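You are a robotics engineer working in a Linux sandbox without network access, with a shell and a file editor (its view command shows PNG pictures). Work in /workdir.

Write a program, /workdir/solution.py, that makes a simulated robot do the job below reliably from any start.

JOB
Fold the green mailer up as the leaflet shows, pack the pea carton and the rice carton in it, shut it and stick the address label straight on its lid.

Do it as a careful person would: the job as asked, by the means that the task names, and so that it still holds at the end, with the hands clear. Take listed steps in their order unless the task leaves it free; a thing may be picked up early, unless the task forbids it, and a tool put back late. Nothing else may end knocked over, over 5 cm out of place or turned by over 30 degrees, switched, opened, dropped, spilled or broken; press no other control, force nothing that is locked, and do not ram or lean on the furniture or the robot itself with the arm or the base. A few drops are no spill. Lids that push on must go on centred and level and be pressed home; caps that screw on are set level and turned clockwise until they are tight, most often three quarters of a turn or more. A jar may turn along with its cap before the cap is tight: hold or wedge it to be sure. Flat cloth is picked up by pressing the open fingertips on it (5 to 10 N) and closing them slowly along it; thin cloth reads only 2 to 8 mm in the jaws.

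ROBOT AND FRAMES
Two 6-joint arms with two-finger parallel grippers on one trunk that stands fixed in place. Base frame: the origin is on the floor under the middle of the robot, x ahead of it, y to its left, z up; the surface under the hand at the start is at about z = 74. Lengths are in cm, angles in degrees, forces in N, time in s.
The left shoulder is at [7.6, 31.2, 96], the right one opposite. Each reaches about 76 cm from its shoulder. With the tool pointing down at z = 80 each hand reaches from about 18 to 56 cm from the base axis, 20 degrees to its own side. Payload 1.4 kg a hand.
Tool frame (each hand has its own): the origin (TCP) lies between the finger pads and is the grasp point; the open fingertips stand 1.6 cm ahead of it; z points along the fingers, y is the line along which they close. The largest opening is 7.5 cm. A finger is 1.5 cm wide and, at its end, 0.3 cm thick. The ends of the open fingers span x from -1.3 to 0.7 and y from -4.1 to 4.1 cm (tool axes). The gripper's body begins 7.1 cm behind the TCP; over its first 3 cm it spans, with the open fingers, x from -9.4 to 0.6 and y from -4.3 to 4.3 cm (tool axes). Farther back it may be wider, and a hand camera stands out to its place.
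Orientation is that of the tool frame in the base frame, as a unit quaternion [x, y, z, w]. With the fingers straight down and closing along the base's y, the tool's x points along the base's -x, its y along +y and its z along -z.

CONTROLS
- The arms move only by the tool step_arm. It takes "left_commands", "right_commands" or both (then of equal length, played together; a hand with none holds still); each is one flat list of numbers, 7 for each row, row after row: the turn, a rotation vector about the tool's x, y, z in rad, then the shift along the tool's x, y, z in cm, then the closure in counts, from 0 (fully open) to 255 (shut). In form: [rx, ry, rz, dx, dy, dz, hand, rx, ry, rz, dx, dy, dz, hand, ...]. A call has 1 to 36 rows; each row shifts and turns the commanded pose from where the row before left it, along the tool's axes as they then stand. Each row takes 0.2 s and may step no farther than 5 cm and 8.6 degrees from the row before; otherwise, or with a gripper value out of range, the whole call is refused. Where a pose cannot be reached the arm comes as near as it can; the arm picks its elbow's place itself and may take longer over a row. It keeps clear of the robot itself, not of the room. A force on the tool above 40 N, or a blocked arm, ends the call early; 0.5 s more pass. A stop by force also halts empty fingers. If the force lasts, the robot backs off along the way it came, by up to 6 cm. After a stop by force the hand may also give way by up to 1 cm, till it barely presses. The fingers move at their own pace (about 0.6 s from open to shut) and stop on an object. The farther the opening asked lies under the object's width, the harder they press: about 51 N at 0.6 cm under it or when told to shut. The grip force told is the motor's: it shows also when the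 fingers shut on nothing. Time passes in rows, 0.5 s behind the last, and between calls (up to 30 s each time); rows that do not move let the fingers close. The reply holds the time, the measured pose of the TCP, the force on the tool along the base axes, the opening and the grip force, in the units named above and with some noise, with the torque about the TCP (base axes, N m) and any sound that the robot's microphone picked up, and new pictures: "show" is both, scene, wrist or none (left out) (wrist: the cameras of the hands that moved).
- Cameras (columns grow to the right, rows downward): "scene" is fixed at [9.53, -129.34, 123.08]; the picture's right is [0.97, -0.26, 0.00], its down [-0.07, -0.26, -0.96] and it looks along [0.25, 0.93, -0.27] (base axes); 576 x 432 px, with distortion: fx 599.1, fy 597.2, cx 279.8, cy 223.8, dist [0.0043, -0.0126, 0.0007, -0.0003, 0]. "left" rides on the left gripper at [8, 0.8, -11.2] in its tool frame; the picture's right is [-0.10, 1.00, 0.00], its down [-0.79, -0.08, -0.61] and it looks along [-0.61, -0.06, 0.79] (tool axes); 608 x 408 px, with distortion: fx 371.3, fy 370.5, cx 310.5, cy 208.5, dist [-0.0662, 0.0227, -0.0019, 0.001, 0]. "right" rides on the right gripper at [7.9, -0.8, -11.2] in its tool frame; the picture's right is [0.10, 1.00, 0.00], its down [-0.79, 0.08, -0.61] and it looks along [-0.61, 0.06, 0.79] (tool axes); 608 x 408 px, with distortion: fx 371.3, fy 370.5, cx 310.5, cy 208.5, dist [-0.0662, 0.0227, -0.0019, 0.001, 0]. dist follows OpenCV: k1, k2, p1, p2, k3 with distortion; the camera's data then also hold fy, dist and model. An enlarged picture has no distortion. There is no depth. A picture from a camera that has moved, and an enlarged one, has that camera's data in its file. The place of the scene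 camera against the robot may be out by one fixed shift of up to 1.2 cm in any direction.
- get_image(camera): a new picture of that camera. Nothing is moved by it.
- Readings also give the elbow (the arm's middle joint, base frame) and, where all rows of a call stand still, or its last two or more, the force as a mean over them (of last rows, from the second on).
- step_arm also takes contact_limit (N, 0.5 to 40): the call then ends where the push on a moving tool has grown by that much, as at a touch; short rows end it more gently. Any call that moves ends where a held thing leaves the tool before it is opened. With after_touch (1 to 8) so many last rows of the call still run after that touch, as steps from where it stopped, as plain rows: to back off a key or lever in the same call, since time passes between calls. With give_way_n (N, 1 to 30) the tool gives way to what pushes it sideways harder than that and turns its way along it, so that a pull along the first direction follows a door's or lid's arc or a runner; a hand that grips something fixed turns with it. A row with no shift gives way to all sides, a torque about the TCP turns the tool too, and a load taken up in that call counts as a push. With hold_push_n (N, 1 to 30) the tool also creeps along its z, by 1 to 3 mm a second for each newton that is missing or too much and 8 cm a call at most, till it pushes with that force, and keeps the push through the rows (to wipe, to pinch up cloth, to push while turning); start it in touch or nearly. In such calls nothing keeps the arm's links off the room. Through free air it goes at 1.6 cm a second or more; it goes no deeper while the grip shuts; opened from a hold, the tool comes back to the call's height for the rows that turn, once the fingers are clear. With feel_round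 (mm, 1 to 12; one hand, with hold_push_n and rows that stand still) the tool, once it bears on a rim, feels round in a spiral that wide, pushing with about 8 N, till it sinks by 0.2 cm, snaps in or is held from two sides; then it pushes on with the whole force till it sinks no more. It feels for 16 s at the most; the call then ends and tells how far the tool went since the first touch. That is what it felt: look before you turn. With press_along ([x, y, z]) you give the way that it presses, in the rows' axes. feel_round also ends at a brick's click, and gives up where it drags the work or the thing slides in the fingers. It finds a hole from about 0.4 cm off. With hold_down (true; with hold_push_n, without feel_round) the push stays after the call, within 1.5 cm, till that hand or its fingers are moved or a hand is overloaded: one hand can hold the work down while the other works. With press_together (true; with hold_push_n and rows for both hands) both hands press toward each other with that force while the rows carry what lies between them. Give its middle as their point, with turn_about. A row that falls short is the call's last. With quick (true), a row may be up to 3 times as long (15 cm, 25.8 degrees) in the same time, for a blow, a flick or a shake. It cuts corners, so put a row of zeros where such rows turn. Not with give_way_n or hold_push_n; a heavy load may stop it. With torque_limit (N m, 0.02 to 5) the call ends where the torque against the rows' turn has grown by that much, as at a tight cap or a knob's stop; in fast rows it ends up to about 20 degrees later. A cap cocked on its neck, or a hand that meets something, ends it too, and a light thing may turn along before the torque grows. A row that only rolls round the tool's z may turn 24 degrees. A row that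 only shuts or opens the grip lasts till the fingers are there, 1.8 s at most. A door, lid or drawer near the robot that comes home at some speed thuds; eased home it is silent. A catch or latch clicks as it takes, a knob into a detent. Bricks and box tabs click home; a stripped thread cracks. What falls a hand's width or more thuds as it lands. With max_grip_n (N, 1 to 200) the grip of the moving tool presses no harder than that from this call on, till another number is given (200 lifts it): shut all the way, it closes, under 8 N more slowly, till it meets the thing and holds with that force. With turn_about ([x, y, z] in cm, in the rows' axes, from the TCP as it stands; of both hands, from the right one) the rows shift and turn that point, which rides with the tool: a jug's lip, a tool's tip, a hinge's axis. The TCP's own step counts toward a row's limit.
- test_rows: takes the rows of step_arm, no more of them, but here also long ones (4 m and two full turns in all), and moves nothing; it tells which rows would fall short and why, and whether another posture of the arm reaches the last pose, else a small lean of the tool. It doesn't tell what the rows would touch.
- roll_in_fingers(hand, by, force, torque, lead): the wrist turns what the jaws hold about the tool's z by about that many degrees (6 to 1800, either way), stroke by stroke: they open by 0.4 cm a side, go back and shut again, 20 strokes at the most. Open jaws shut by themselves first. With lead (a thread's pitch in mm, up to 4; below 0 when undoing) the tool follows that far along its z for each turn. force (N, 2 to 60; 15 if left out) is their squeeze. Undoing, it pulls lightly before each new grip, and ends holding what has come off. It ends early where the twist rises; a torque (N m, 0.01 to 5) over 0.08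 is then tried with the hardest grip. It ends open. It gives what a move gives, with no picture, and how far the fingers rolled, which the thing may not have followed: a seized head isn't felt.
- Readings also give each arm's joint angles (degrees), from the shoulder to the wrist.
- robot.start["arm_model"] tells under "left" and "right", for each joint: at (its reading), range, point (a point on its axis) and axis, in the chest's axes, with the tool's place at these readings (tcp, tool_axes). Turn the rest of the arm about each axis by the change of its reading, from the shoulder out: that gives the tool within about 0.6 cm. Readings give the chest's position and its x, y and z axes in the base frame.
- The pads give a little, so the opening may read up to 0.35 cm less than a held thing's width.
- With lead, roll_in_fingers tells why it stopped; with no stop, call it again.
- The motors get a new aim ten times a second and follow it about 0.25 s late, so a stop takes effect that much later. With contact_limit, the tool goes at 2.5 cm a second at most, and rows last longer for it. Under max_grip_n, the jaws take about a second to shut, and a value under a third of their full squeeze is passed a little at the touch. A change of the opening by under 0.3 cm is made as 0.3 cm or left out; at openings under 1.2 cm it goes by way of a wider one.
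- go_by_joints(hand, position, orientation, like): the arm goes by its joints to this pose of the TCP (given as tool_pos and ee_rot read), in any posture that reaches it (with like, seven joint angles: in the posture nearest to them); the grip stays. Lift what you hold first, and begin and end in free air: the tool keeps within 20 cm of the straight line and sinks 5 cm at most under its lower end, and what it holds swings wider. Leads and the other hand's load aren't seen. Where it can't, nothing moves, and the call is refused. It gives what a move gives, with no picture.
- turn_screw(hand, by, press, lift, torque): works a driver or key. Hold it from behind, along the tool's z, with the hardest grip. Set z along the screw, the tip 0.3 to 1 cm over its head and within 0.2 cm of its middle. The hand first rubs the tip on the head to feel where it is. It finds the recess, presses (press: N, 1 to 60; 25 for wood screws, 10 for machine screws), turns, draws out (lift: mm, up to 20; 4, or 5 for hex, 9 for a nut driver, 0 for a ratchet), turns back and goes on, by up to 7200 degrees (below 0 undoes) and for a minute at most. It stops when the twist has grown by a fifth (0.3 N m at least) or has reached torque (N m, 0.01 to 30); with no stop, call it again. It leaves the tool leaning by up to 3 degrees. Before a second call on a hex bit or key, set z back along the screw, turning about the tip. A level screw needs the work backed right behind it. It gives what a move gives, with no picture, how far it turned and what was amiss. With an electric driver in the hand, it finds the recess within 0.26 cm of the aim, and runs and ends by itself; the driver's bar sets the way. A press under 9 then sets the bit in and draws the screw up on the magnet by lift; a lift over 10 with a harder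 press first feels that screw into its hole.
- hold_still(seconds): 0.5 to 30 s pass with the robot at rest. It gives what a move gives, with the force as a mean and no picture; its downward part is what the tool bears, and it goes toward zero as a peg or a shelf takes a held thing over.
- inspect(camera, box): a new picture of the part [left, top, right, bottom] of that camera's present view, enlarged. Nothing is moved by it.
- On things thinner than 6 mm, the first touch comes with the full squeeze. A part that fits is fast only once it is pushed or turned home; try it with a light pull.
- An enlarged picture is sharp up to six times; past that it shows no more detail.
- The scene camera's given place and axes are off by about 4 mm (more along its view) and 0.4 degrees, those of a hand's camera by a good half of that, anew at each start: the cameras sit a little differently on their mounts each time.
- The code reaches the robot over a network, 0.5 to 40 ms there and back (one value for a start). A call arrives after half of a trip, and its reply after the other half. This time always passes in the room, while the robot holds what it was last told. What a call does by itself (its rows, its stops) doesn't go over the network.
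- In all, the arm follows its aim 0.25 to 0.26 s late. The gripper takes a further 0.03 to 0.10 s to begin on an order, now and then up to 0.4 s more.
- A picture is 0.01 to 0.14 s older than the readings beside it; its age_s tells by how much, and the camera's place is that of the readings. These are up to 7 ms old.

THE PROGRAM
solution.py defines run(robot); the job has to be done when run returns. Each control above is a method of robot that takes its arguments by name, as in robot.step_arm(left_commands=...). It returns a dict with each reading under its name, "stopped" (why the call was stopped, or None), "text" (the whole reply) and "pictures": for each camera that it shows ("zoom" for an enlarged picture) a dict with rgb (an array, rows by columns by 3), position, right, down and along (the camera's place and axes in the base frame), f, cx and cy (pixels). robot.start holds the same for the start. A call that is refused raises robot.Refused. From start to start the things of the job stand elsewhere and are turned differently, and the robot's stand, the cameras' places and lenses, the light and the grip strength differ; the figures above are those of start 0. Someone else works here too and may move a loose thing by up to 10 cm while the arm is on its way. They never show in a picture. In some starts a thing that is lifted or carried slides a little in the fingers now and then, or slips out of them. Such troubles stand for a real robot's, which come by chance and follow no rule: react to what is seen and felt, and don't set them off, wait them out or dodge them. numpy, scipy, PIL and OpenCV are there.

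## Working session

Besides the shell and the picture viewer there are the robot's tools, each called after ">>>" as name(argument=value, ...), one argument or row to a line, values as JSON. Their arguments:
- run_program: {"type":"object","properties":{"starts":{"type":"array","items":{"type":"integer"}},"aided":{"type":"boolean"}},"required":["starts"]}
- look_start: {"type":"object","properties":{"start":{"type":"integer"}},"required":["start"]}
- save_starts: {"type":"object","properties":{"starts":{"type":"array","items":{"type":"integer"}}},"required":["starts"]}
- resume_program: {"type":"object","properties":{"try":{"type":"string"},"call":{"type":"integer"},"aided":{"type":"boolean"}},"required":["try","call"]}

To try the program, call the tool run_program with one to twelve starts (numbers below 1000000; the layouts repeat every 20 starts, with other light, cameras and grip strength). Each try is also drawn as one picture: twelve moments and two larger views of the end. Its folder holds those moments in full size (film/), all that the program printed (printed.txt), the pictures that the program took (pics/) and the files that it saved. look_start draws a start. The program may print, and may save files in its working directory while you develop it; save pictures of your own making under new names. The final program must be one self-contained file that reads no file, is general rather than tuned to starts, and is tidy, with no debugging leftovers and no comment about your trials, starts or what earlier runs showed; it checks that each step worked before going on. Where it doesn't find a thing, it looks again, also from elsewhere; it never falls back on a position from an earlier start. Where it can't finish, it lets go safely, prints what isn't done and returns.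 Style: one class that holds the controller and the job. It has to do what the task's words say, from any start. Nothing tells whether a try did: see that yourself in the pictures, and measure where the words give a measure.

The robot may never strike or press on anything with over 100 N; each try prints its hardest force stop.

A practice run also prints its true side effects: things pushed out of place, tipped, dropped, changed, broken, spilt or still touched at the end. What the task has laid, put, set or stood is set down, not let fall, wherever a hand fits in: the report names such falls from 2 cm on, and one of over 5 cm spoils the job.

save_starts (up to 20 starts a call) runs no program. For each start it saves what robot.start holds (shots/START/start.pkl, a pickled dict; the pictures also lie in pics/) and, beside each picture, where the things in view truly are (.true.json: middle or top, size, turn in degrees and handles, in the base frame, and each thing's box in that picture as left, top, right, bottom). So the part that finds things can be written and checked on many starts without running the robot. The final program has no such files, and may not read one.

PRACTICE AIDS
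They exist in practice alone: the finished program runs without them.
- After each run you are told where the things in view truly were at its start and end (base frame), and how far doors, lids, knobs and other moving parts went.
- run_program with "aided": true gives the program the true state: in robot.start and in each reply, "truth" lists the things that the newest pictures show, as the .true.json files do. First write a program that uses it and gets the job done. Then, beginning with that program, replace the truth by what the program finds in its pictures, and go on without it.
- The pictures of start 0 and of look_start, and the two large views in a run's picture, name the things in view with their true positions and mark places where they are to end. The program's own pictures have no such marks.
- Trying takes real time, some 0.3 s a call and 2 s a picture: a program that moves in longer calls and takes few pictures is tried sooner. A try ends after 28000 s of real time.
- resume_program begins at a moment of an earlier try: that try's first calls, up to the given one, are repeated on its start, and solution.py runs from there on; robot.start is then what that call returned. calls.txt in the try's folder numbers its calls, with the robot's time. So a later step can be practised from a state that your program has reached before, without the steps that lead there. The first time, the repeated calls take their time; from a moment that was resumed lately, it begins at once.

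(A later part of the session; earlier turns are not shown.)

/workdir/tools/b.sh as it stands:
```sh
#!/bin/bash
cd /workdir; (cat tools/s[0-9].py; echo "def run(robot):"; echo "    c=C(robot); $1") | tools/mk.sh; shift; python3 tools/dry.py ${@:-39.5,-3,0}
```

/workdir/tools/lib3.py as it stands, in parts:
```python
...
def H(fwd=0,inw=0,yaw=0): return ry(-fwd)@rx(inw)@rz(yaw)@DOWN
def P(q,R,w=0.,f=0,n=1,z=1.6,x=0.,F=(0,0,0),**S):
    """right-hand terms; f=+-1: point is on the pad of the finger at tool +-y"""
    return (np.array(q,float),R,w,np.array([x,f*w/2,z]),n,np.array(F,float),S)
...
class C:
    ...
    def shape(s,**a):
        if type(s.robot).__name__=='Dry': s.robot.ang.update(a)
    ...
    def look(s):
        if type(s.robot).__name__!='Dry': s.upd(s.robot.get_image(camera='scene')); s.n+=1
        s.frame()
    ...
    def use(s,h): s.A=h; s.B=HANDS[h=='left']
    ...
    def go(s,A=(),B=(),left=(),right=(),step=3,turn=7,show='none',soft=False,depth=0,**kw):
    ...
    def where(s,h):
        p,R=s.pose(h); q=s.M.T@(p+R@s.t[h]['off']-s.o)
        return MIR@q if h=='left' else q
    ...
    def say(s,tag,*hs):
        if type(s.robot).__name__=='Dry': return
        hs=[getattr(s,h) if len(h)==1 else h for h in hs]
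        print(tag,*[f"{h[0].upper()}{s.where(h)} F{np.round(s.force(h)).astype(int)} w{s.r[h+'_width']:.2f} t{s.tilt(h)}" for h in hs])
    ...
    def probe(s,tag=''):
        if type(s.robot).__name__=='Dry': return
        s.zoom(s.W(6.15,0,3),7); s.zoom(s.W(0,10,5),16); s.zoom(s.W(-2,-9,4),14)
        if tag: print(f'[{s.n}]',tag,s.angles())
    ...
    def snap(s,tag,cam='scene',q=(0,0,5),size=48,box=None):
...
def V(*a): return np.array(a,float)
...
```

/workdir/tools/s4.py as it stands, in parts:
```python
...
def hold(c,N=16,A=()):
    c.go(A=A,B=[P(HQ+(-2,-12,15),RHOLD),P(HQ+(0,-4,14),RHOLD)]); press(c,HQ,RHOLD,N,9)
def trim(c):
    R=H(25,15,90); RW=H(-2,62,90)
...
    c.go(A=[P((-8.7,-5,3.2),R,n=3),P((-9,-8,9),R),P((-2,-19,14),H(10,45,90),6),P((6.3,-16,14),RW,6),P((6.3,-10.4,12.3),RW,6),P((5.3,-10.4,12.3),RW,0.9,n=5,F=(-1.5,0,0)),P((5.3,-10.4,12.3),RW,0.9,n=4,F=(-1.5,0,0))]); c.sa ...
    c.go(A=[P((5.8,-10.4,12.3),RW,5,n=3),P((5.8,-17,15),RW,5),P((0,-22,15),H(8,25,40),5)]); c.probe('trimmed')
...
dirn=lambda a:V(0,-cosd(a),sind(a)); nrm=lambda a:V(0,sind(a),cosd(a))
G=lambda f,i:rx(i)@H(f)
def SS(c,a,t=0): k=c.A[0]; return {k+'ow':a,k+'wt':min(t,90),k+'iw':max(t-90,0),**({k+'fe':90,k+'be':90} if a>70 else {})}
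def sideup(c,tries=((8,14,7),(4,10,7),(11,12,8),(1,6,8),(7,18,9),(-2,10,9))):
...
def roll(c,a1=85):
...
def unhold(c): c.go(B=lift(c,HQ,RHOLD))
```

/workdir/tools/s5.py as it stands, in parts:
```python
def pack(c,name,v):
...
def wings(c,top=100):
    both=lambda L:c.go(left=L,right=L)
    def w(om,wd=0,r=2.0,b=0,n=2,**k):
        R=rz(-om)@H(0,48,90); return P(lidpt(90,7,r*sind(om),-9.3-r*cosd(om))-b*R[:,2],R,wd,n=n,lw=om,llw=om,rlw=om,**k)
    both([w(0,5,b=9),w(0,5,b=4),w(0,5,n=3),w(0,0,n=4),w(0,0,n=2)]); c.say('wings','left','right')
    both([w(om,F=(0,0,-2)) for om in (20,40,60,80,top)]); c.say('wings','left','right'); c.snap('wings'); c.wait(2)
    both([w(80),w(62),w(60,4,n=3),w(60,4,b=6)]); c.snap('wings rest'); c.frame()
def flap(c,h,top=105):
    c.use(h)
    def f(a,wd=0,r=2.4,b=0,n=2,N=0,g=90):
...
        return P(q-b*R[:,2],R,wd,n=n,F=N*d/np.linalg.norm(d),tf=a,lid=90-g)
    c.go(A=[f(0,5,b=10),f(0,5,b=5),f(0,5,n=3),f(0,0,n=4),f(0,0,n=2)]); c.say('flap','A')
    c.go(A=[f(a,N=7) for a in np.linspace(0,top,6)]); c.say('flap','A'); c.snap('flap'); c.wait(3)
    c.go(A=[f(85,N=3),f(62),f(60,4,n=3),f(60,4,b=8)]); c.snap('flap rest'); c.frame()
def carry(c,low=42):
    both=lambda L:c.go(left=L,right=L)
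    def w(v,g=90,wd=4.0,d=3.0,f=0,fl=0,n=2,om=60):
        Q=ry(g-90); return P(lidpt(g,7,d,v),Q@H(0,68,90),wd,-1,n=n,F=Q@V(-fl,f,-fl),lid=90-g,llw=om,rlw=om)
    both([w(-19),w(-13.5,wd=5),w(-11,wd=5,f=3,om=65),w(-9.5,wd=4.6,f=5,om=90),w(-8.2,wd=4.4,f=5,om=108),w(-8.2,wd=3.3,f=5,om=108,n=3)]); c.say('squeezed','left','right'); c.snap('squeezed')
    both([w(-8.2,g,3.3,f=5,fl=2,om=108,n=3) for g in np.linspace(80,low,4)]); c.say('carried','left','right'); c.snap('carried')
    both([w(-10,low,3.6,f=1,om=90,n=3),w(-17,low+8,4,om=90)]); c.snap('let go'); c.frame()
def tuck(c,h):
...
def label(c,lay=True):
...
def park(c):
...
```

```bash
cd /workdir; cat tools/s4.py tools/s5.py; cat /tmp/body.txt
```

```text
HQ=V(-0.5,-3.5,0.3); RHOLD=H(14,26,80)
def hold(c,N=16,A=()):
    c.go(A=A,B=[P(HQ+(-2,-12,15),RHOLD),P(HQ+(0,-4,14),RHOLD)]); press(c,HQ,RHOLD,N,9)
def trim(c):
    R=H(25,15,90); RW=H(-2,62,90)
    c.go(A=[P((-6,-16,13),R),P((-9,-7,9),R),P((-8.7,-5,3.2),R),P((-6.8,-5,3.2),R,n=3),P((-6.5,-5,3.2),R,n=4,F=(4.5,0,-0.5)),P((-6.5,-5,3.2),R,n=3,F=(4.5,0,-0.5))]); c.say('trim front','A')
    c.go(A=[P((-8.7,-5,3.2),R,n=3),P((-9,-8,9),R),P((-2,-19,14),H(10,45,90),6),P((6.3,-16,14),RW,6),P((6.3,-10.4,12.3),RW,6),P((5.3,-10.4,12.3),RW,0.9,n=5,F=(-1.5,0,0)),P((5.3,-10.4,12.3),RW,0.9,n=4,F=(-1.5,0,0))]); c.say('trim back','A')
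    c.go(A=[P((5.8,-10.4,12.3),RW,5,n=3),P((5.8,-17,15),RW,5),P((0,-22,15),H(8,25,40),5)]); c.probe('trimmed')
U=-1.0
dirn=lambda a:V(0,-cosd(a),sind(a)); nrm=lambda a:V(0,sind(a),cosd(a))
G=lambda f,i:rx(i)@H(f)
def SS(c,a,t=0): k=c.A[0]; return {k+'ow':a,k+'wt':min(t,90),k+'iw':max(t-90,0),**({k+'fe':90,k+'be':90} if a>70 else {})}
def sideup(c,tries=((8,14,7),(4,10,7),(11,12,8),(1,6,8),(7,18,9),(-2,10,9))):
    at=lambda a,t,r:V(U,-10.3,0.15)+5.5*dirn(a)+r*dirn(a+t); S=lambda *a:SS(c,*a)
    c.go(A=[P((U,-23,15),H(8,2),5,-1)])
    for i,fw,N in tries:
        R=lambda t:G(fw+(31-fw)*min(t/70,1),i-0.14*t); e=V(U,-21.5,0)
        up=lambda t,n:P(at(5*min(t/20,1),t,5.7)-V(0,0,0.15),R(t),5,-1,n=n,F=-N*dirn(t)+3*nrm(t),**S(0,t))
        c.go(A=[P((U,-22.9,1.5),R(0),5,-1),P((U,-22.6,0),R(0),5,-1,n=3,F=(0,0,-3)),P(e,R(0),5,-1,n=4,F=(0,N+1,-3)),P(e,R(0),5,-1,n=2,F=(0,N,-1))]); a=c.where(c.A)
        c.go(A=[up(t,3) for t in (8,18,30)]); b=c.where(c.A); ok=b[1]-a[1]<1.9; print('lift',i,fw,N,a,b-a,ok)
        if not ok: c.go(A=[P(b+V(0,0,1),R(20),5,-1),P((U,-23,4),R(0),5,-1)]); c.look(); continue
        c.go(A=[up(t,2) for t in (45,60,75,82)]); c.say('82','A')
        pin=lambda a,t,w=0,r=2.9,f=0,n=2,d=0,F=(0,0,0):P(at(a,t,r)+d*nrm(a+t),G(31,90-a-t),w,f,n=n,F=F,**S(a,t))
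        c.go(A=[P(at(0,70,5.9),R(70),5,-1,n=2,F=-2*dirn(70)),P(at(0,45,7.2),G(28,5),5,-1,n=2,**S(0,45)),P(at(0,20,6.5),G(25,25),5,-1,**S(0,45)),P(at(0,20,3.4),G(28,30),5,-1,n=3,**S(0,55))]);
        c.go(A=[pin(0,58,0,f=-1,n=5),pin(0,60,n=3)]); c.say('pinch','A')
        if c.r[c.A+'_width']>0.1: break
        c.go(A=[pin(0,60,5,8)]); c.look()
    else: return False
    c.go(A=[pin(a,t,F=2*nrm(a)) for a,t in ((12,58),(25,52),(45,42),(65,30),(86,15))]); c.say('raised','A'); c.wait(2)
    c.go(A=[pin(70,15),pin(58,20,4,n=4),pin(58,20,4,8)]); return True
def roll(c,a1=85):
    S=lambda *a:SS(c,*a)
    def two(a,i,w,r=4.2,f=3,n=2,t=90,out=0,dn=0):
        return P(V(U,-10.3-out,0)+r*dirn(a)-0.3*nrm(a),G(30,i),w,-1,n=n,F=f*nrm(a)-(0,0,dn),**S(max(a,45),t))
    c.go(A=[two(80,35,4.5,11,0,t=45,out=7),two(45,52,4.5,3.6,f=0,t=45,out=5.5),two(40,52,4.5,3.6,f=1,out=1.5,t=70),two(48,52,4.6,3.6),two(62,52,4.9,3.5,4),two(76,50,5.1,3.2,5),two(88,46,5.2,2.8,5,dn=2)]); c.say('90','A')
    c.go(A=[two(88,i,w,r,4,3,t=t,dn=6) for i,w,r,t in ((34,5.2,2.4,90),(20,4.8,2.3,110),(8,4.2,2.3,130),(0,2.9,2.2,155))]); c.say('155','A'); c.snap('155')
    fin=lambda w,z=1.8,n=4,f=0:P((U,-9.9,z),H(30,0),w,0,n=n,F=(0,f,0),**S(90,180))
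    if c.where(c.A)[2]>3.7: c.go(A=[fin(3,9)]); return False
    c.go(A=[fin(1.6,f=2),fin(0,f=2),fin(0,f=2)]); c.say('shut','A'); c.snap('shut')
    c.go(A=[fin(3),fin(3,9)]); c.snap('open'); c.look(); return True
def unhold(c): c.go(B=lift(c,HQ,RHOLD))
def pack(c,name,v):
    c.use('left'); t=c.T[name]; box=(c.o,c.phi); o=V(*t['centre'][:2],74.9); best=None; a=c.arm['left']
    for roll_ in (0,4,-4,8,-8,12,-12,16,-16):
        for yaw in (t['yaw'],t['yaw']+180):
            R=rz(yaw)@MIR@G(30,roll_)@MIR; j,ep,er=c.solve('left',o+rz(yaw)@V(-1,0,2),R)
            cost=ep*30+er*10+abs(roll_)+2*abs(j[5])
            if best is None or cost<best[0]: best=(cost,yaw,roll_)
    print(name,np.round(best,1)); yaw=(best[1]+180)%360-180; R=G(30,best[2]); c.at(o,yaw)
    c.go(A=[P((-3,0,16),R,7.5,z=0),P((-1.5,0,6),R,7.5,z=0),P((-1,0,2),R,7.5,z=0,n=4)]); c.go(A=[P((-1,0,2),R,0,z=0,n=6)],max_grip_n=20); c.say('got','A')
    c.go(A=[P((-1,0,5),R,0,z=0,n=2),P((-3,0,14),R,0,z=0)]); c.at(*box); R=H(30); F=(0,0,1)
    c.go(A=[P((-3,-10,15),R,0,z=0),P((-1.5,v,10),R,0,z=0,F=F),P((-1,v,8.3),R,0,z=0,F=F),P((-1,v,3.2),R,0,z=0,n=4,F=F),P((-0.5,v,2.3),R,0,z=0,n=3,F=(0,0,-2)),P((-0.5,v,2.3),R,0,z=0,n=2,F=(0,0,-2))]); c.say('set','A'); c.snap('set')
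    c.go(A=[P((-0.5,v,2.4),R,6.5,z=0,n=4),P((-1.5,v,9),R,6.5,z=0,n=3),P((-3,-12,15),R,6.5,z=0)],max_grip_n=200); c.look(); print(c.M.T@(c.T[name]['centre']-c.o),c.T[name]['yaw']-c.phi)
def lidpt(g,s,d,v):
    """lid at g degrees from shut; s along it, d in front of it"""
    return V(6.15-s*cosd(g)-d*sind(g),v,5.5+s*sind(g)-d*cosd(g))
def wings(c,top=100):
    both=lambda L:c.go(left=L,right=L)
    def w(om,wd=0,r=2.0,b=0,n=2,**k):
        R=rz(-om)@H(0,48,90); return P(lidpt(90,7,r*sind(om),-9.3-r*cosd(om))-b*R[:,2],R,wd,n=n,lw=om,llw=om,rlw=om,**k)
    both([w(0,5,b=9),w(0,5,b=4),w(0,5,n=3),w(0,0,n=4),w(0,0,n=2)]); c.say('wings','left','right')
    both([w(om,F=(0,0,-2)) for om in (20,40,60,80,top)]); c.say('wings','left','right'); c.snap('wings'); c.wait(2)
    both([w(80),w(62),w(60,4,n=3),w(60,4,b=6)]); c.snap('wings rest'); c.frame()
def flap(c,h,top=105):
    c.use(h)
    def f(a,wd=0,r=2.4,b=0,n=2,N=0,g=90):
        R=ry(-a-90+g)@H(0,70,90); q=lidpt(g,12+r*cosd(a),r*sind(a),-6.2); d=lidpt(g,0,0,-6.2)-q
        return P(q-b*R[:,2],R,wd,n=n,F=N*d/np.linalg.norm(d),tf=a,lid=90-g)
    c.go(A=[f(0,5,b=10),f(0,5,b=5),f(0,5,n=3),f(0,0,n=4),f(0,0,n=2)]); c.say('flap','A')
    c.go(A=[f(a,N=7) for a in np.linspace(0,top,6)]); c.say('flap','A'); c.snap('flap'); c.wait(3)
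    c.go(A=[f(85,N=3),f(62),f(60,4,n=3),f(60,4,b=8)]); c.snap('flap rest'); c.frame()
def carry(c,low=42):
    both=lambda L:c.go(left=L,right=L)
    def w(v,g=90,wd=4.0,d=3.0,f=0,fl=0,n=2,om=60):
        Q=ry(g-90); return P(lidpt(g,7,d,v),Q@H(0,68,90),wd,-1,n=n,F=Q@V(-fl,f,-fl),lid=90-g,llw=om,rlw=om)
    both([w(-19),w(-13.5,wd=5),w(-11,wd=5,f=3,om=65),w(-9.5,wd=4.6,f=5,om=90),w(-8.2,wd=4.4,f=5,om=108),w(-8.2,wd=3.3,f=5,om=108,n=3)]); c.say('squeezed','left','right'); c.snap('squeezed')
    both([w(-8.2,g,3.3,f=5,fl=2,om=108,n=3) for g in np.linspace(80,low,4)]); c.say('carried','left','right'); c.snap('carried')
    both([w(-10,low,3.6,f=1,om=90,n=3),w(-17,low+8,4,om=90)]); c.snap('let go'); c.frame()
def tuck(c,h):
    c.use(h); RB=H(8,30,90); RA=H(38,18,90)
    b=lambda g,N,up=0,n=3:P(lidpt(g,7.5,-0.4-up,-4),RB,n=n,F=N*V(-sind(g)*0.5,0,-1),lid=90-g)
    a=lambda u,z,f=0,n=3,**S:P((u,-3,z),RA,n=n,F=(f,0,0),**S)
    c.go(B=[P((3,-16,19),RB),b(55,0,4),b(48,0,1)],A=[P((-12,-14,12),RA),a(-12,7)])
    c.go(B=[b(40,5),b(32,8),b(24,9),b(24,9)]); c.say('low','B'); c.snap('low')
    c.go(A=[a(-9,7.3,1),a(-7.5,6.7,4,tf=85),a(-5.8,6.4,6,tf=103),a(-5.8,6.4,6,tf=103)]); c.say('pushed','A','B'); c.snap('pushed')
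    c.go(B=[b(18,13),b(12,15)],A=[a(-6,6.3,5,tf=98),a(-6.2,6.2,3,tf=95)]); c.say('in','A','B'); c.snap('in')
    c.go(A=[a(-9,7),P((-11,-12,12),RA)])
    c.go(B=[b(5,15),b(0,18),b(0,18)]); c.say('home','B'); c.snap('home')
    c.go(B=[b(0,0),b(0,0,3),P((0,-14,15),RB)]); c.snap('shut'); c.frame()
def aim(c,h,eye,at):
    """put the hand's camera at eye, looking at the point at (base frame)"""
    z=V(*at)-eye; z/=np.linalg.norm(z); y=np.cross(z,V(0,0,-1)); y/=np.linalg.norm(y); best=None
    for k in (0,90,-90,45,-45):
        R=np.c_[np.cross(y,z),y,z]@rz(k)@ry(25); p=V(*eye)-R@V(8,0,-11.2); j,ep,er=c.solve(h,p,R)
        if best is None or ep+er<best[0]-0.3: best=(ep+er,p,R)
    o,phi=c.o,c.phi; c.at((0,0,0),0); _,p,R=best
    c.go(**{h:[P(MIR@p,MIR@R@MIR,7.5,z=0) if h=='left' else P(p,R,7.5,z=0)]}); c.at(o,phi)
def label(c,lay=True):
    c.use('right'); t=c.T['address label']; box=(c.o,c.phi); c.at(t['centre'],t['yaw']+90)
    def fits(p,R): j,ep,er=c.solve('right',p-1.6*R[:,2],R); return ep<0.15 and er<1.5
    fw,inw,yaw=next((f,i,y) for f in (60,52,45,37,30,22) for i,y in ((0,90),(0,-90),(12,-90),(-10,90),(24,-90),(32,-90)) if fits(c.W(-6,0,0),c.M@H(f,i,y)) and fits(c.W(-2,0,4),c.M@H(f,i,y)) and fits(box[0]+V(-2.7,-2,6),rz(box[1])@H(40,i,y)))
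    print('label grip',fw,inw,yaw); R=H(fw,inw,yaw); lo=-1 if yaw<0 else 1; sn=lambda tag:c.snap(tag,cam='left',box=(210,50,410,190))
    c.go(A=[P((-8,0,9),R,3,lo)]); c.at(*box); c.go(left=[P((-8,-12,26),H(20,30,60),7.5)]); c.at(t['centre'],t['yaw']+90); aim(c,'left',c.W(4,32,22),c.W(-1,0,2))
    c.go(A=[P((-8,0,9),R,3,lo),P((-7.5,0,-0.6),R,3,lo),P((-3.9,0,-1.2),R,3,lo,n=4)]); c.say('under','A'); sn('under')
    c.go(A=[P((-3.4,0,-0.3),R,1.5,lo,n=3),P((-3.0,0,0.1),R,0,n=4),P((-3.0,0,0.1),R,0,n=2)]); c.say('label','A'); sn('pinch')
    c.go(A=[P((-2.6,0,2),R,n=3),P((-1.8,0,4.5),R,n=3)]); sn('peel')
    c.go(A=[P((-1,0,8),R,n=3)]); c.say('off','A'); sn('off'); c.snap('off',cam='right'); print(c.T['address label']); c.at(*box); R=H(40,inw,yaw)
    if not lay: return
    c.go(left=[P((-8,-12,26),H(20,30,60),7.5),P((-4,-24,17),H(10,18,70),0)]); c.go(A=[P((-2.7,-2,17),R)]); c.snap('over',q=(0,0,10),size=32)
    for z in (13,10,7): c.go(A=[P((-2.7,-2,z),R,n=4)]); c.snap(f'z{z}',q=(0,0,8),size=28)
    RB=H(0,42,90); q=V(2.5,-1,5.65); c.go(B=[P(q+(0,-10,10),RB)]); press(c,q,RB,10,5)
    c.go(A=[P((-2.7,-2,7),R,1.5,lo,n=3),P((-7,-2,7.5),R,1.5,lo,n=5),P((-9,-8,12),R,1.5,lo)]); c.snap('free',q=(0,0,6),size=28)
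    c.go(B=lift(c,q,RB,6)); c.snap('label',q=(0,0,6),size=28); print(c.M.T@(c.T['address label']['centre']-c.o),c.T['address label'])
def park(c):
    L=[P((-4,-24,17),H(10,18,70),0)]; c.go(left=L,right=L)
c.use('right'); c.shape(bw=88,fw=88,fe=90,be=90,row=55,rwt=55); hold(c); trim(c); ok=roll(c)
    unhold(c); park(c)
    if not ok: return label(c,False)
    c.use('left'); hold(c); sideup(c); ok=roll(c)
    unhold(c); park(c); c.shape(bw=90,fw=90,row=90,rwt=90,riw=90,low=90,lwt=90,liw=90); pack(c,'pea carton',3.9); pack(c,'rice carton',-3.9)
    if not ok: return label(c,False)
    wings(c); park(c); flap(c,'left'); carry(c); tuck(c,'right'); park(c); label(c); print(c.most)
```

```bash
cd /workdir; cat tools/dry.py tools/mk.sh tools/blank.py tools/body.py; cat runs/054_start0/printed.txt
```

```text
"""dry.py x,y,phi[,key=angle..] : kinematic dry run of solution.py"""
import sys,pickle,importlib.util; sys.path.insert(0,'/workdir/tools')
from body import *
from blank import clouds
from lib3 import rz
from scipy.spatial import cKDTree
class Dry:
    class Refused(Exception): pass
    def __init__(s,x,y,phi=0):
        s.start=pickle.load(open('/workdir/shots/9/start.pkl','rb')); s.want={}; s.ang={}; s.worst={}; s.a0={}; s.k=0
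        s.truth=[dict(name='green mailer',centre=[x,y,74.1],yaw=phi-90,tilt=0)]+[dict(name=n,centre=c,yaw=w) for n,c,w in (('pea carton',[40,35,76.3],-80),('rice carton',[51,36,76.3],-85),('address label',[37,-44,82.4],-67))]
        s.A={h:Arm(s.start,h) for h in ('left','right')}; s.q={h:a.q0 for h,a in s.A.items()}; s.w={h:7.5 for h in s.A}; s.t=0; s.n=0
        s.c={h:(np.array(s.start[h+'_tool_pos']),Rot.from_quat(s.start[h+'_ee_rot']).as_matrix()) for h in s.A}
    def reply(s):
        r=dict(s.start,truth=s.truth,text='',stopped=None,clock=s.t)
        for h in s.A: c=s.A[h].fk(s.want[h]) if h in s.want else s.c[h]; r[h+'_tool_pos']=c[0]; r[h+'_ee_rot']=Rot.from_matrix(c[1]).as_quat(); r[h+'_width']=max(s.w[h],0.26); r[h+'_grasp_force']=0
        return r
    def get_image(s,**k): return dict(s.reply(),pictures=s.start['pictures'])
    def hold_still(s,seconds): s.t+=seconds; return s.reply()
    def note(s,key,v,lim,txt):
        if v<lim and v<s.worst.get(key,(1e9,))[0]: s.worst[key]=(v,txt)
    def check(s,c,seg,f):
        tgt={}; [tgt.update(b.get('S',{})) for a,b,rv in seg.values()]
        ang=dict(s.ang,**{k:s.ang.get(k,0)+f*(v-s.ang.get(k,0)) for k,v in tgt.items()}); s.k+=1
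        if f==1: s.ang=ang
        elif s.k%2: return
        S={h:spheres(s.A[h],c.q[h],seg[h][0]['w']+f*(seg[h][1]['w']-seg[h][0]['w']) if h in seg else c.t[h]['w'],h) for h in s.A}
        g=gap(*S.values()); s.note('touch',g[0],1.5,g[1]+f' r{s.k}'); Cl=clouds(ang); names=sum([[n]*len(v) for n,v in Cl.items()],[]); tree=cKDTree(np.vstack(list(Cl.values()))@rz(s.truth[0]['yaw']+90).T+s.truth[0]['centre']-[0,0,0.1])
        for h in S:
            for part,sp in S[h].items():
                if part=='finger': sp=sp[sp[:,3]>0.75]
                d,i=tree.query(sp[:,:3]); d=d-sp[:,3]-0.15; j=d.argmin(); s.note(h[0].upper()+':'+names[i[j]],d[j],0.5,f'{part} r{s.k}')
                s.note(h[0].upper()+':table',(sp[:,2]-sp[:,3]).min()-74,1,f'{part} r{s.k}')
    def step_arm(s,left_commands=None,right_commands=None,**k):
        rows={h:np.reshape(v,(-1,7)) for h,v in (('left',left_commands),('right',right_commands)) if v}; s.n+=1
        n=len(next(iter(rows.values()))); s.t+=0.2*n+0.5
        for i in range(n):
            for h,v in rows.items():
                p,R=s.c[h]; s.c[h]=(p+R@v[i,3:6],R@Rot.from_rotvec(v[i,:3]).as_matrix()); s.w[h]=7.5*(1-v[i,6]/255); q=s.q[h]
                s.q[h],e,m=s.A[h].ik(*s.c[h],q); s.note(h+' ik',-e,-0.1,f'r{i}'); s.note(h+' joint',m.min(),1.5,f'j{m.argmin()+1} r{i}'); d=np.degrees(abs(s.q[h]-q)); s.note(h+' speed',-d.max(),-16,f'j{d.argmax()+1} r{i}')
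            if i%2 and i<n-1: continue
            S={h:spheres(s.A[h],s.q[h],s.w[h],h) for h in s.A}
            g=gap(*[{k:v for k,v in S[h].items() if k in('wrist','m5','m4','fore')} for h in S]); s.note('arms',g[0],3,g[1]+f' r{i}')
            for h in rows:
                g=boxgap(S[h],np.array([5,0,82.5]),np.eye(3),np.array([12,45,2.5]),('upper','fore')); s.note(h+' platform',g[0],1.2,g[1]+f' r{i}')
        if s.worst: print(f'  call {s.n}/{s.k}:','; '.join(f'{k} {v:.1f} {t}' for k,(v,t) in s.worst.items()))
        s.worst={}; s.k=0
        return s.reply()
if __name__=='__main__':
    sp=importlib.util.spec_from_file_location('sol','/workdir/solution.py'); m=importlib.util.module_from_spec(sp); sp.loader.exec_module(m)
    for a in sys.argv[1:]:
        print('==',a); d=Dry(*map(float,a.split(','))); m.run(d); print('t',round(d.t))
#!/bin/bash
cat /workdir/tools/lib3.py - > /workdir/solution.py
import numpy as np
from scipy.spatial.transform import Rotation as Rot
def turn(axis,a): return Rot.from_rotvec(np.radians(a)*np.array(axis,float)).as_matrix()
mir=lambda P:[(u,-v) for u,v in P[::-1]]
# name: parent, hinge point, axis, outline (flat coords)
PAN={'base':(None,(6.15,0),(0,1,0),[(-6.15,-10.3),(6.15,-10.3),(6.15,10.3),(-6.15,10.3)]),
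 'fw':('base',(-6.15,0),(0,1,0),[(-11.48,-10),(-6.15,-10),(-6.15,10),(-11.48,10)]),
 'bw':('base',(6.15,0),(0,-1,0),[(6.15,-10),(11.5,-10),(11.5,10),(6.15,10)]),
 'lid':('bw',(11.5,0),(0,-1,0),[(11.5,-9.3),(23.5,-9.3),(23.5,9.3),(11.5,9.3)]),
 'tf':('lid',(23.5,0),(0,-1,0),(lambda P:P+mir(P))([(28.15,6.65),(27.42,8.2),(26.1,8.75),(23.5,8.78)]))}
for k,g in (('l',1),('r',-1)):
    m=lambda P:[(u,v*g) for u,v in P]; ear=[(6.45,10),(11.26,10),(11.05,13.3),(9.7,15.78),(6.5,15.79)]
    PAN[k+'be']=('bw',(0,10*g),(g,0,0),m(ear)); PAN[k+'fe']=('fw',(0,10*g),(g,0,0),m([(-u,v) for u,v in ear]))
    PAN[k+'ow']=('base',(0,10.3*g),(g,0,0),m([(-6.2,10.3),(6.2,10.3),(6.2,15.7),(-6.2,15.7)]))
    PAN[k+'wt']=(k+'ow',(0,15.7*g),(g,0,0),m([(-5.88,15.7),(5.88,15.7),(5.86,16.3),(-5.86,16.3)]))
    PAN[k+'iw']=(k+'wt',(0,16.3*g),(g,0,0),m([(-5.86,16.3),(5.86,16.3),(5.58,21.5),(-5.58,21.5)]))
    PAN[k+'lw']=('lid',(0,9.3*g),(g,0,0),m([(11.82,9.3),(22.8,9.3),(21.26,13.6),(16.76,13.6),(14.15,12.27),(12.36,10.73)]))
def place(ang):
    T={None:(np.eye(3),np.zeros(3))}
    for n,(par,pt,ax,_) in PAN.items():
        R0,t0=T[par]; a=ang.get(n,ang.get(n[1:],0) if n[0] in 'lr' and n!='lid' else 0); R=turn(ax,a); p=np.array([*pt,0.15]); T[n]=(R0@R,t0+R0@(p-R@p))
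    return T
def clouds(ang,step=0.7,cache={}):
    import cv2
    if not cache:
        for n,(_,_,_,P) in PAN.items():
            P=np.array(P,'f4'); lo,hi=P.min(0),P.max(0); G=np.stack(np.meshgrid(*[np.linspace(a,b,int((b-a)/step)+2) for a,b in zip(lo,hi)]),-1).reshape(-1,2)
            G=G[[cv2.pointPolygonTest(P,(float(x),float(y)),True)>-0.02 for x,y in G]]; cache[n]=np.c_[G,G[:,0]*0+0.15]
    T=place(ang); return {n:cache[n]@T[n][0].T+T[n][1] for n in PAN}
import numpy as np
from kin import *
def line(a,b,r,n): return [(*(np.array(a)+(np.array(b)-np.array(a))*t),r) for t in np.linspace(0,1,n)]
def spheres(a,q,w,h):
    """name -> (n,4) spheres in base frame"""
    p,R,P,A=a.fk(q); o={}
    def tool(n,L): L=np.array(L,float); o[n]=np.c_[L[:,:3]@R.T+p,L[:,3]]
    f=[]
    for s in (1,-1):
        y=lambda t:s*(w/2+t)
        f+=line((0.3,y(.15),1.3),(-0.4,y(1),-5.5),0,6)+line((-0.4,y(.15),1.3),(-8.4,y(1),-5.5),0,8)+line((0,y(.15),1.3),(-4.4,y(1),-5.5),0,6)
    f=np.array(f); f[:,3]=0.3+(1.3-f[:,2])/6.8*0.7; tool('finger',f)
    tool('body',[(x,y,-7.5,1.5) for x in np.linspace(-8.2,-0.6,5) for y in np.linspace(-3.2,3.2,4)]+[(-8,0,-10,1.4)])
    tool('wrist',line((-4.4,0,-10),(-4.4,0,-17),2.9,5))
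    cy=0.8 if h=='left' else -0.8
    tool('cam',[(8,cy,-11.2,1.7)]+line((-1,0,-11.5),(7,cy,-11.3),0.6,6))
    c=P[4]+A[4]*3.95; up=(P[3]-c); up-=A[3]*(up@A[3]); up/=np.linalg.norm(up)
    o['m5']=np.array(line(c-A[4]*4,c-A[4]*6.3,3.2,3)+line(c-A[4]*4+up*2,c-A[4]*6+up*2,2.4,2)+line(c+up*3.5,c+up*3.5+A[4]*2,2.2,2))
    o['m4']=np.array(line(P[3]-A[3]*1.2,P[3]+A[3]*1.2,3.5,3))
    d=P[3]-P[2]; d/=np.linalg.norm(d); n=np.cross(A[3],d); n*=np.sign(n[2])
    o['fore']=np.array(line(P[3]-d*4,P[2]+n*4,3.5,9)); o['upper']=np.array(line(P[1],P[2],3.7,8))
    return o
def gap(o1,o2):
    best=(99,'')
    for n,a in o1.items():
        for m,b in o2.items():
            d=(np.linalg.norm(a[:,None,:3]-b[None,:,:3],axis=-1)-a[:,None,3]-b[None,:,3]).min()
            if d<best[0]: best=(d,n+'-'+m)
    return best
def boxgap(o,c,R,half,skip=()):
    best=(99,'')
    for n,a in o.items():
        if n in skip: continue
        d=np.abs((a[:,:3]-c)@R)-half; d=(np.linalg.norm(np.maximum(d,0),axis=1)+np.minimum(d.max(1),0)-a[:,3]).min()
        if d<best[0]: best=(d,n)
    return best
trim front R[-5.5 -4.6  3.8] F[-5 -1  1] w0.00 t[27 15]
trim back R[  5.4 -10.3  12.1] F[ 4  0 -2] w0.88 t[-2 62]
[12] trimmed bw=92 fw=92 lbe=88 lfe=90 rbe=88 rfe=94 row=51 rwt=52
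90 R[ -0.9 -10.5   3. ] F[-2 -4  1] w5.30 t[39 39]
STOP stopped in row 12 (right hand): the held thing left the tool; the comm {'right': array([2.4, 4.6])}
   at stop L[-0.2 -3.4  0.5] F[1 1 1] w0.00 t[15 26] R[ -0.8 -11.5   2.2] F[1 0 0] w2.82 t[31 -2]
155 R[ -0.9 -11.2   2.1] F[ 0 -9  8] w2.87 t[30 -1]
[17] 155 bw=91 fw=91 lbe=88 lfe=90 rbe=90 rfe=93 riw=45 row=90 rwt=99 | 41.4 -2.5 -2.0 
shut R[ -0.8 -10.3   2.1] F[ 0 -4  2] w1.65 t[30 -1]
[19] shut bw=91 fw=91 lbe=88 lfe=90 rbe=90 rfe=93 riw=78 row=90 rwt=85 | 41.5 -2.5 -2.0 
[21] open bw=91 fw=91 lbe=88 lfe=90 rbe=88 rfe=89 riw=41 row=52 rwt=57 | 41.4 -2.5 -2.0 
lift 8 14 7 [ -1.9 -21.3  -0. ] [0.  0.8 3.4] True
82 L[ -2.4 -15.5   4.7] F[-2 -5  3] w5.02 t[27 -2]
pinch L[ -2.  -17.3   2.5] F[-1 -1 -3] w0.20 t[32 26]
raised L[ -2.1 -10.8   7.9] F[-4 -8  0] w0.20 t[ 29 -11]
90 L[ -1.2 -10.5   3.3] F[ 0 -5 -3] w5.24 t[39 39]
155 L[ -2.4 -10.5   1.8] F[-2 -6 10] w3.88 t[26  1]
[39] 155 bw=91 fw=91 lbe=90 lfe=90 liw=5 low=90 lwt=30 rbe=88 rfe=89 riw=41 row=52 rwt=57 | 41.5 -2.4 -1.0 
shut L[ -2.  -10.2   2.4] F[ 0 -1  7] w3.64 t[28  0]
[41] shut bw=91 fw=91 lbe=90 lfe=90 low=90 lwt=24 rbe=88 rfe=89 riw=41 row=52 rwt=57 | 41.5 -2.4 -1.0 
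[43] open bw=91 fw=90 lbe=90 lfe=90 low=90 rbe=88 rfe=89 riw=41 row=52 rwt=57 | 41.5 -2.5 0.0 8
pea carton [  3.1 -78.    0. ]
got L[-1.2 -0.2  4.1] F[-1  0 15] w5.92 t[30 -1]
STOP stopped in row 4 (left hand): the held thing left the tool; the comman {'left': array([0.8, 1.2])}
   at stop L[-1.8  0.2  9.9] F[1 3 0] w2.19 t[29  1] R[ 56.  -12.5  16. ] F[1 1 0] w0.00 t[-17  13]
STOP stopped in row 2 (left hand): the held thing left the tool; the comman {'left': array([0.7, 1.2])}
   at stop L[-3.1 -0.  14.1] F[ 0 -1 -1] w0.00 t[30  0] R[ 56.  -12.5  16. ] F[1 1 0] w0.00 t[-17  13]
set L[-1.1  3.3  1.6] F[-5 -3  3] w0.00 t[29 -1]
[53] set bw=76 fw=78 lbe=88 lfe=60 liw=5 low=25 lwt=43 rbe=88 rfe=89 riw=41 row=52 rwt=57 | 31.3 14.0 265.0 76
[-14.5   9.2   2.3] 9.0
rice carton [  3.4 -85.    0. ]
got L[-1.  -0.1  1.8] F[0 2 1] w5.37 t[30  0]
set L[-0.2 -3.8  2.7] F[-1  1  9] w5.37 t[31  0]
[60] set bw=92 fw=85 lbe=88 lfe=65 liw=5 low=16 lwt=42 rbe=88 rfe=89 riw=41 row=56 rwt=57 | 28.6 8.8 -82.0 92
[-20.4  23.4   2.3] -3.0
   short left 0.7cm 44deg
STOP stopped in row 14 (right hand): the arm was blocked (hand on the robot {'left': array([0.7, 1.3]), 'right': array([0.5, 0.9])}
   at stop L[  6.2 -17.9  17.4] F[ 2 -3  1] w4.95 t[25 16] R[  8.9 -16.5  18.5] F[-1  1  0] w5.02 t[-3 45]
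[64] stop bw=92 fw=85 lbe=88 lfe=65 liw=5 low=16 lwt=42 rbe=88 rfe=89 riw=40 row=54 rwt=54 | 28.8 8.8 -82.0 92
Traceback (most recent call last):
  File "solution.py", line 434, in run
    wings(c); park(c); flap(c,'left'); carry(c); tuck(c,'right'); park(c); label(c); print(c.most)
    ~~~~~^^^
  File "solution.py", line 372, in wings
    both([w(0,5,b=9),w(0,5,b=4),w(0,5,n=3),w(0,0,n=4),w(0,0,n=2)]); c.say('wings','left','right')
    ~~~~^^^^^^^^^^^^^^^^^^^^^^^^^^^^^^^^^^^^^^^^^^^^^^^^^^^^^^^^^^
  File "solution.py", line 369, in <lambda>
    both=lambda L:c.go(left=L,right=L)
                  ~~~~^^^^^^^^^^^^^^^^
  File "solution.py", line 132, in go
    if not soft: s.snap('stop'); raise SystemError('stopped')
                                 ^^^^^^^^^^^^^^^^^^^^^^^^^^^^
SystemError: stopped
```

View /workdir/runs/054_start0/sheet0.png

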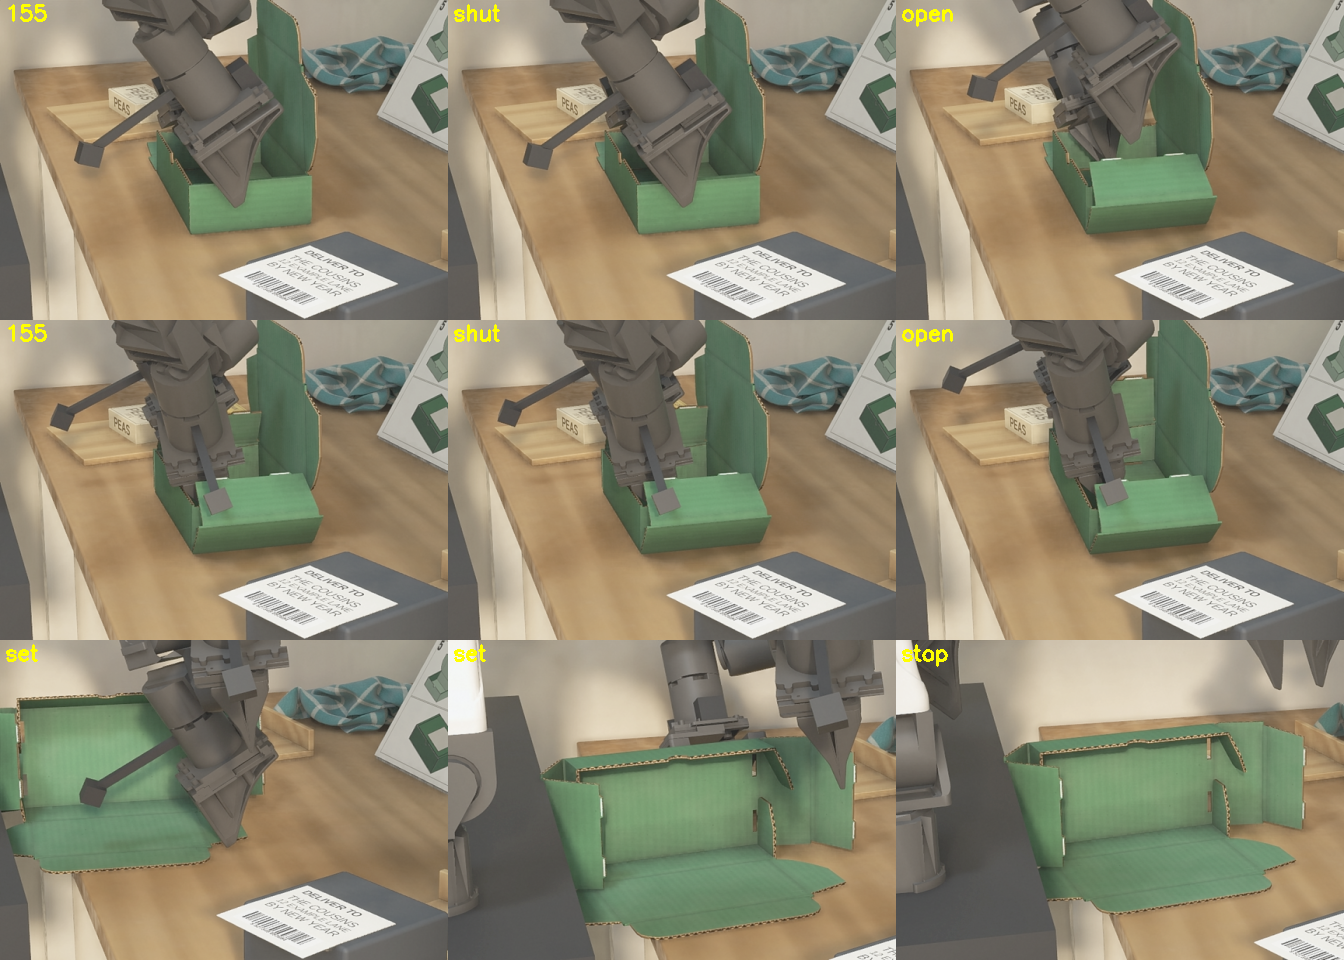

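```bash
cd /workdir; python3 - <<'E'
s=open('tools/s4.py').read()
i=s.index('def roll(c'); j=s.index('def unhold')
s=s[:i]+'''def roll(c):
    S=lambda *a:SS(c,*a)
    def two(a,i,w,r=4.2,f=3,n=2,t=90,dn=0):
        return P(V(U,-10.3,0)+r*dirn(a)-0.3*nrm(a),G(30,i),w,-1,n=n,F=f*nrm(a)-(0,0,dn),**S(max(a,45),t))
    inner=lambda v,z,i,w,t,f=0:P((U,v,z),G(30,i),w,1,n=2,F=(0,f,0),**S(45,t))
    c.go(A=[inner(-19.5,12,25,2,30),inner(-19.3,7.2,35,2,30),inner(-14.5,7.2,48,4,50,1),inner(-11.5,7.2,52,6,75,2),two(42,52,6,3.7,3,t=95),two(62,52,5.8,3.5,4),two(76,50,5.5,3.2,5),two(88,46,5.3,2.8,5,dn=2)]); c.say('90','A')
    c.go(A=[two(88,i,w,r,4,3,t=t,dn=6) for i,w,r,t in ((34,5.2,2.4,90),(20,4.8,2.3,110),(8,4.2,2.3,130),(0,3.2,2.0,150))]); c.say('150','A')
    fin=lambda w,z,i=0,n=4,dn=0,f=0:P((U,-10.45,z),G(30,i),w,-1,n=n,F=(0,f,-dn),**S(90,170))
    if c.where(c.A)[2]>3.7: c.go(A=[fin(3,9)]); return False
    c.go(A=[fin(3,0.4,dn=5,f=1),fin(3,0.4,dn=5,f=1,n=2)]); c.say('low','A'); c.snap('low')
    shut=lambda z,i=0,dn=0,n=4:P((U,-10.0,z),G(30,i),0,n=n,F=(0,0,-dn),**S(90,180))
    for L in ([shut(0.5),shut(0.5)],[shut(0.6,8),shut(0.7,8,-4)],[shut(0.6,-6),shut(0.6,8)]):
        c.go(A=L); c.say('shut','A'); print(c.r[c.A+'_grasp_force']); c.probe('shut')
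        if c.r[c.A+'_width']<1.0: break
    ok=c.r[c.A+'_width']<1.0
    c.go(A=[P((U,-10,0.6),H(30),2.5,n=4),P((U,-10,9),H(30),2.5,n=4)]); c.snap('open'); c.look(); return ok
'''+s[j:]
open('tools/s4.py','w').write(s)
E
cat > /tmp/body.txt <<'E'
c.use('right'); c.shape(bw=88,fw=88,fe=90,be=90,row=55,rwt=55); hold(c); trim(c); ok=roll(c)
    unhold(c); park(c)
    if not ok: return
    c.use('left'); hold(c); sideup(c); c.probe('up'); ok=roll(c)
    unhold(c); park(c); c.shape(bw=90,fw=90,row=90,rwt=90,riw=90,low=90,lwt=90,liw=90); c.snap('sides')
    if not ok: return
    pack(c,'pea carton',3.9); pack(c,'rice carton',-3.9)
    wings(c); park(c); flap(c,'left'); carry(c); tuck(c,'right'); park(c); label(c); print(c.most)
E
tools/b.sh "$(cat /tmp/body.txt)" 41.2,-2.4,-2
```

```text
== 41.2,-2.4,-2
  call 4/31: touch 1.0 body-body r31
  call 9/6: R:rwt -0.0 finger r4
-- low   call 10/8: R:rwt -0.2 finger r2; R:riw -0.5 finger r8
0
  call 11/8: R:riw 0.2 finger r2
-- open lift 8 14 7 [ -1.  -21.5  -0. ] [-0.   1.1  3.7] True
  call 27/6: L:lwt -0.0 finger r4
-- low   call 28/8: L:lwt -0.2 finger r2; L:liw -0.5 finger r8
0
  call 29/8: L:liw 0.2 finger r2
-- open -- sides pea carton [  3.4 -80.    0. ]
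-- set [-2.5 37.3  2.3] -78.0
rice carton [ 3.3 95.   0. ]
-- set [ 8.5 38.7  2.3] -83.0
  call 43/15: arms 2.6 m5-m5 r14
-- wings -- wings rest    short left 0.1cm 6deg
  call 47/18: L:llw 0.2 finger r18
-- flap    short left 0.0cm 3deg
  call 48/13: left joint 1.0 j4 r1
-- flap rest -- squeezed -- carried   call 51/6: right speed -24.6 j4 r5; left speed -18.8 j4 r5
-- let go -- low -- pushed -- in -- home -- shut label grip 60 24 -90
-- under -- pinch -- peel -- off -- off {'name': 'address label', 'centre': [37, -44, 82.4], 'yaw': -67}
-- over -- z13 -- z10 -- z7    short right 0.1cm 4deg
-- free -- label [ -2.7 -41.7   8.4] {'name': 'address label', 'centre': [37, -44, 82.4], 'yaw': -67}
[10.2 18.2]
t 215
```

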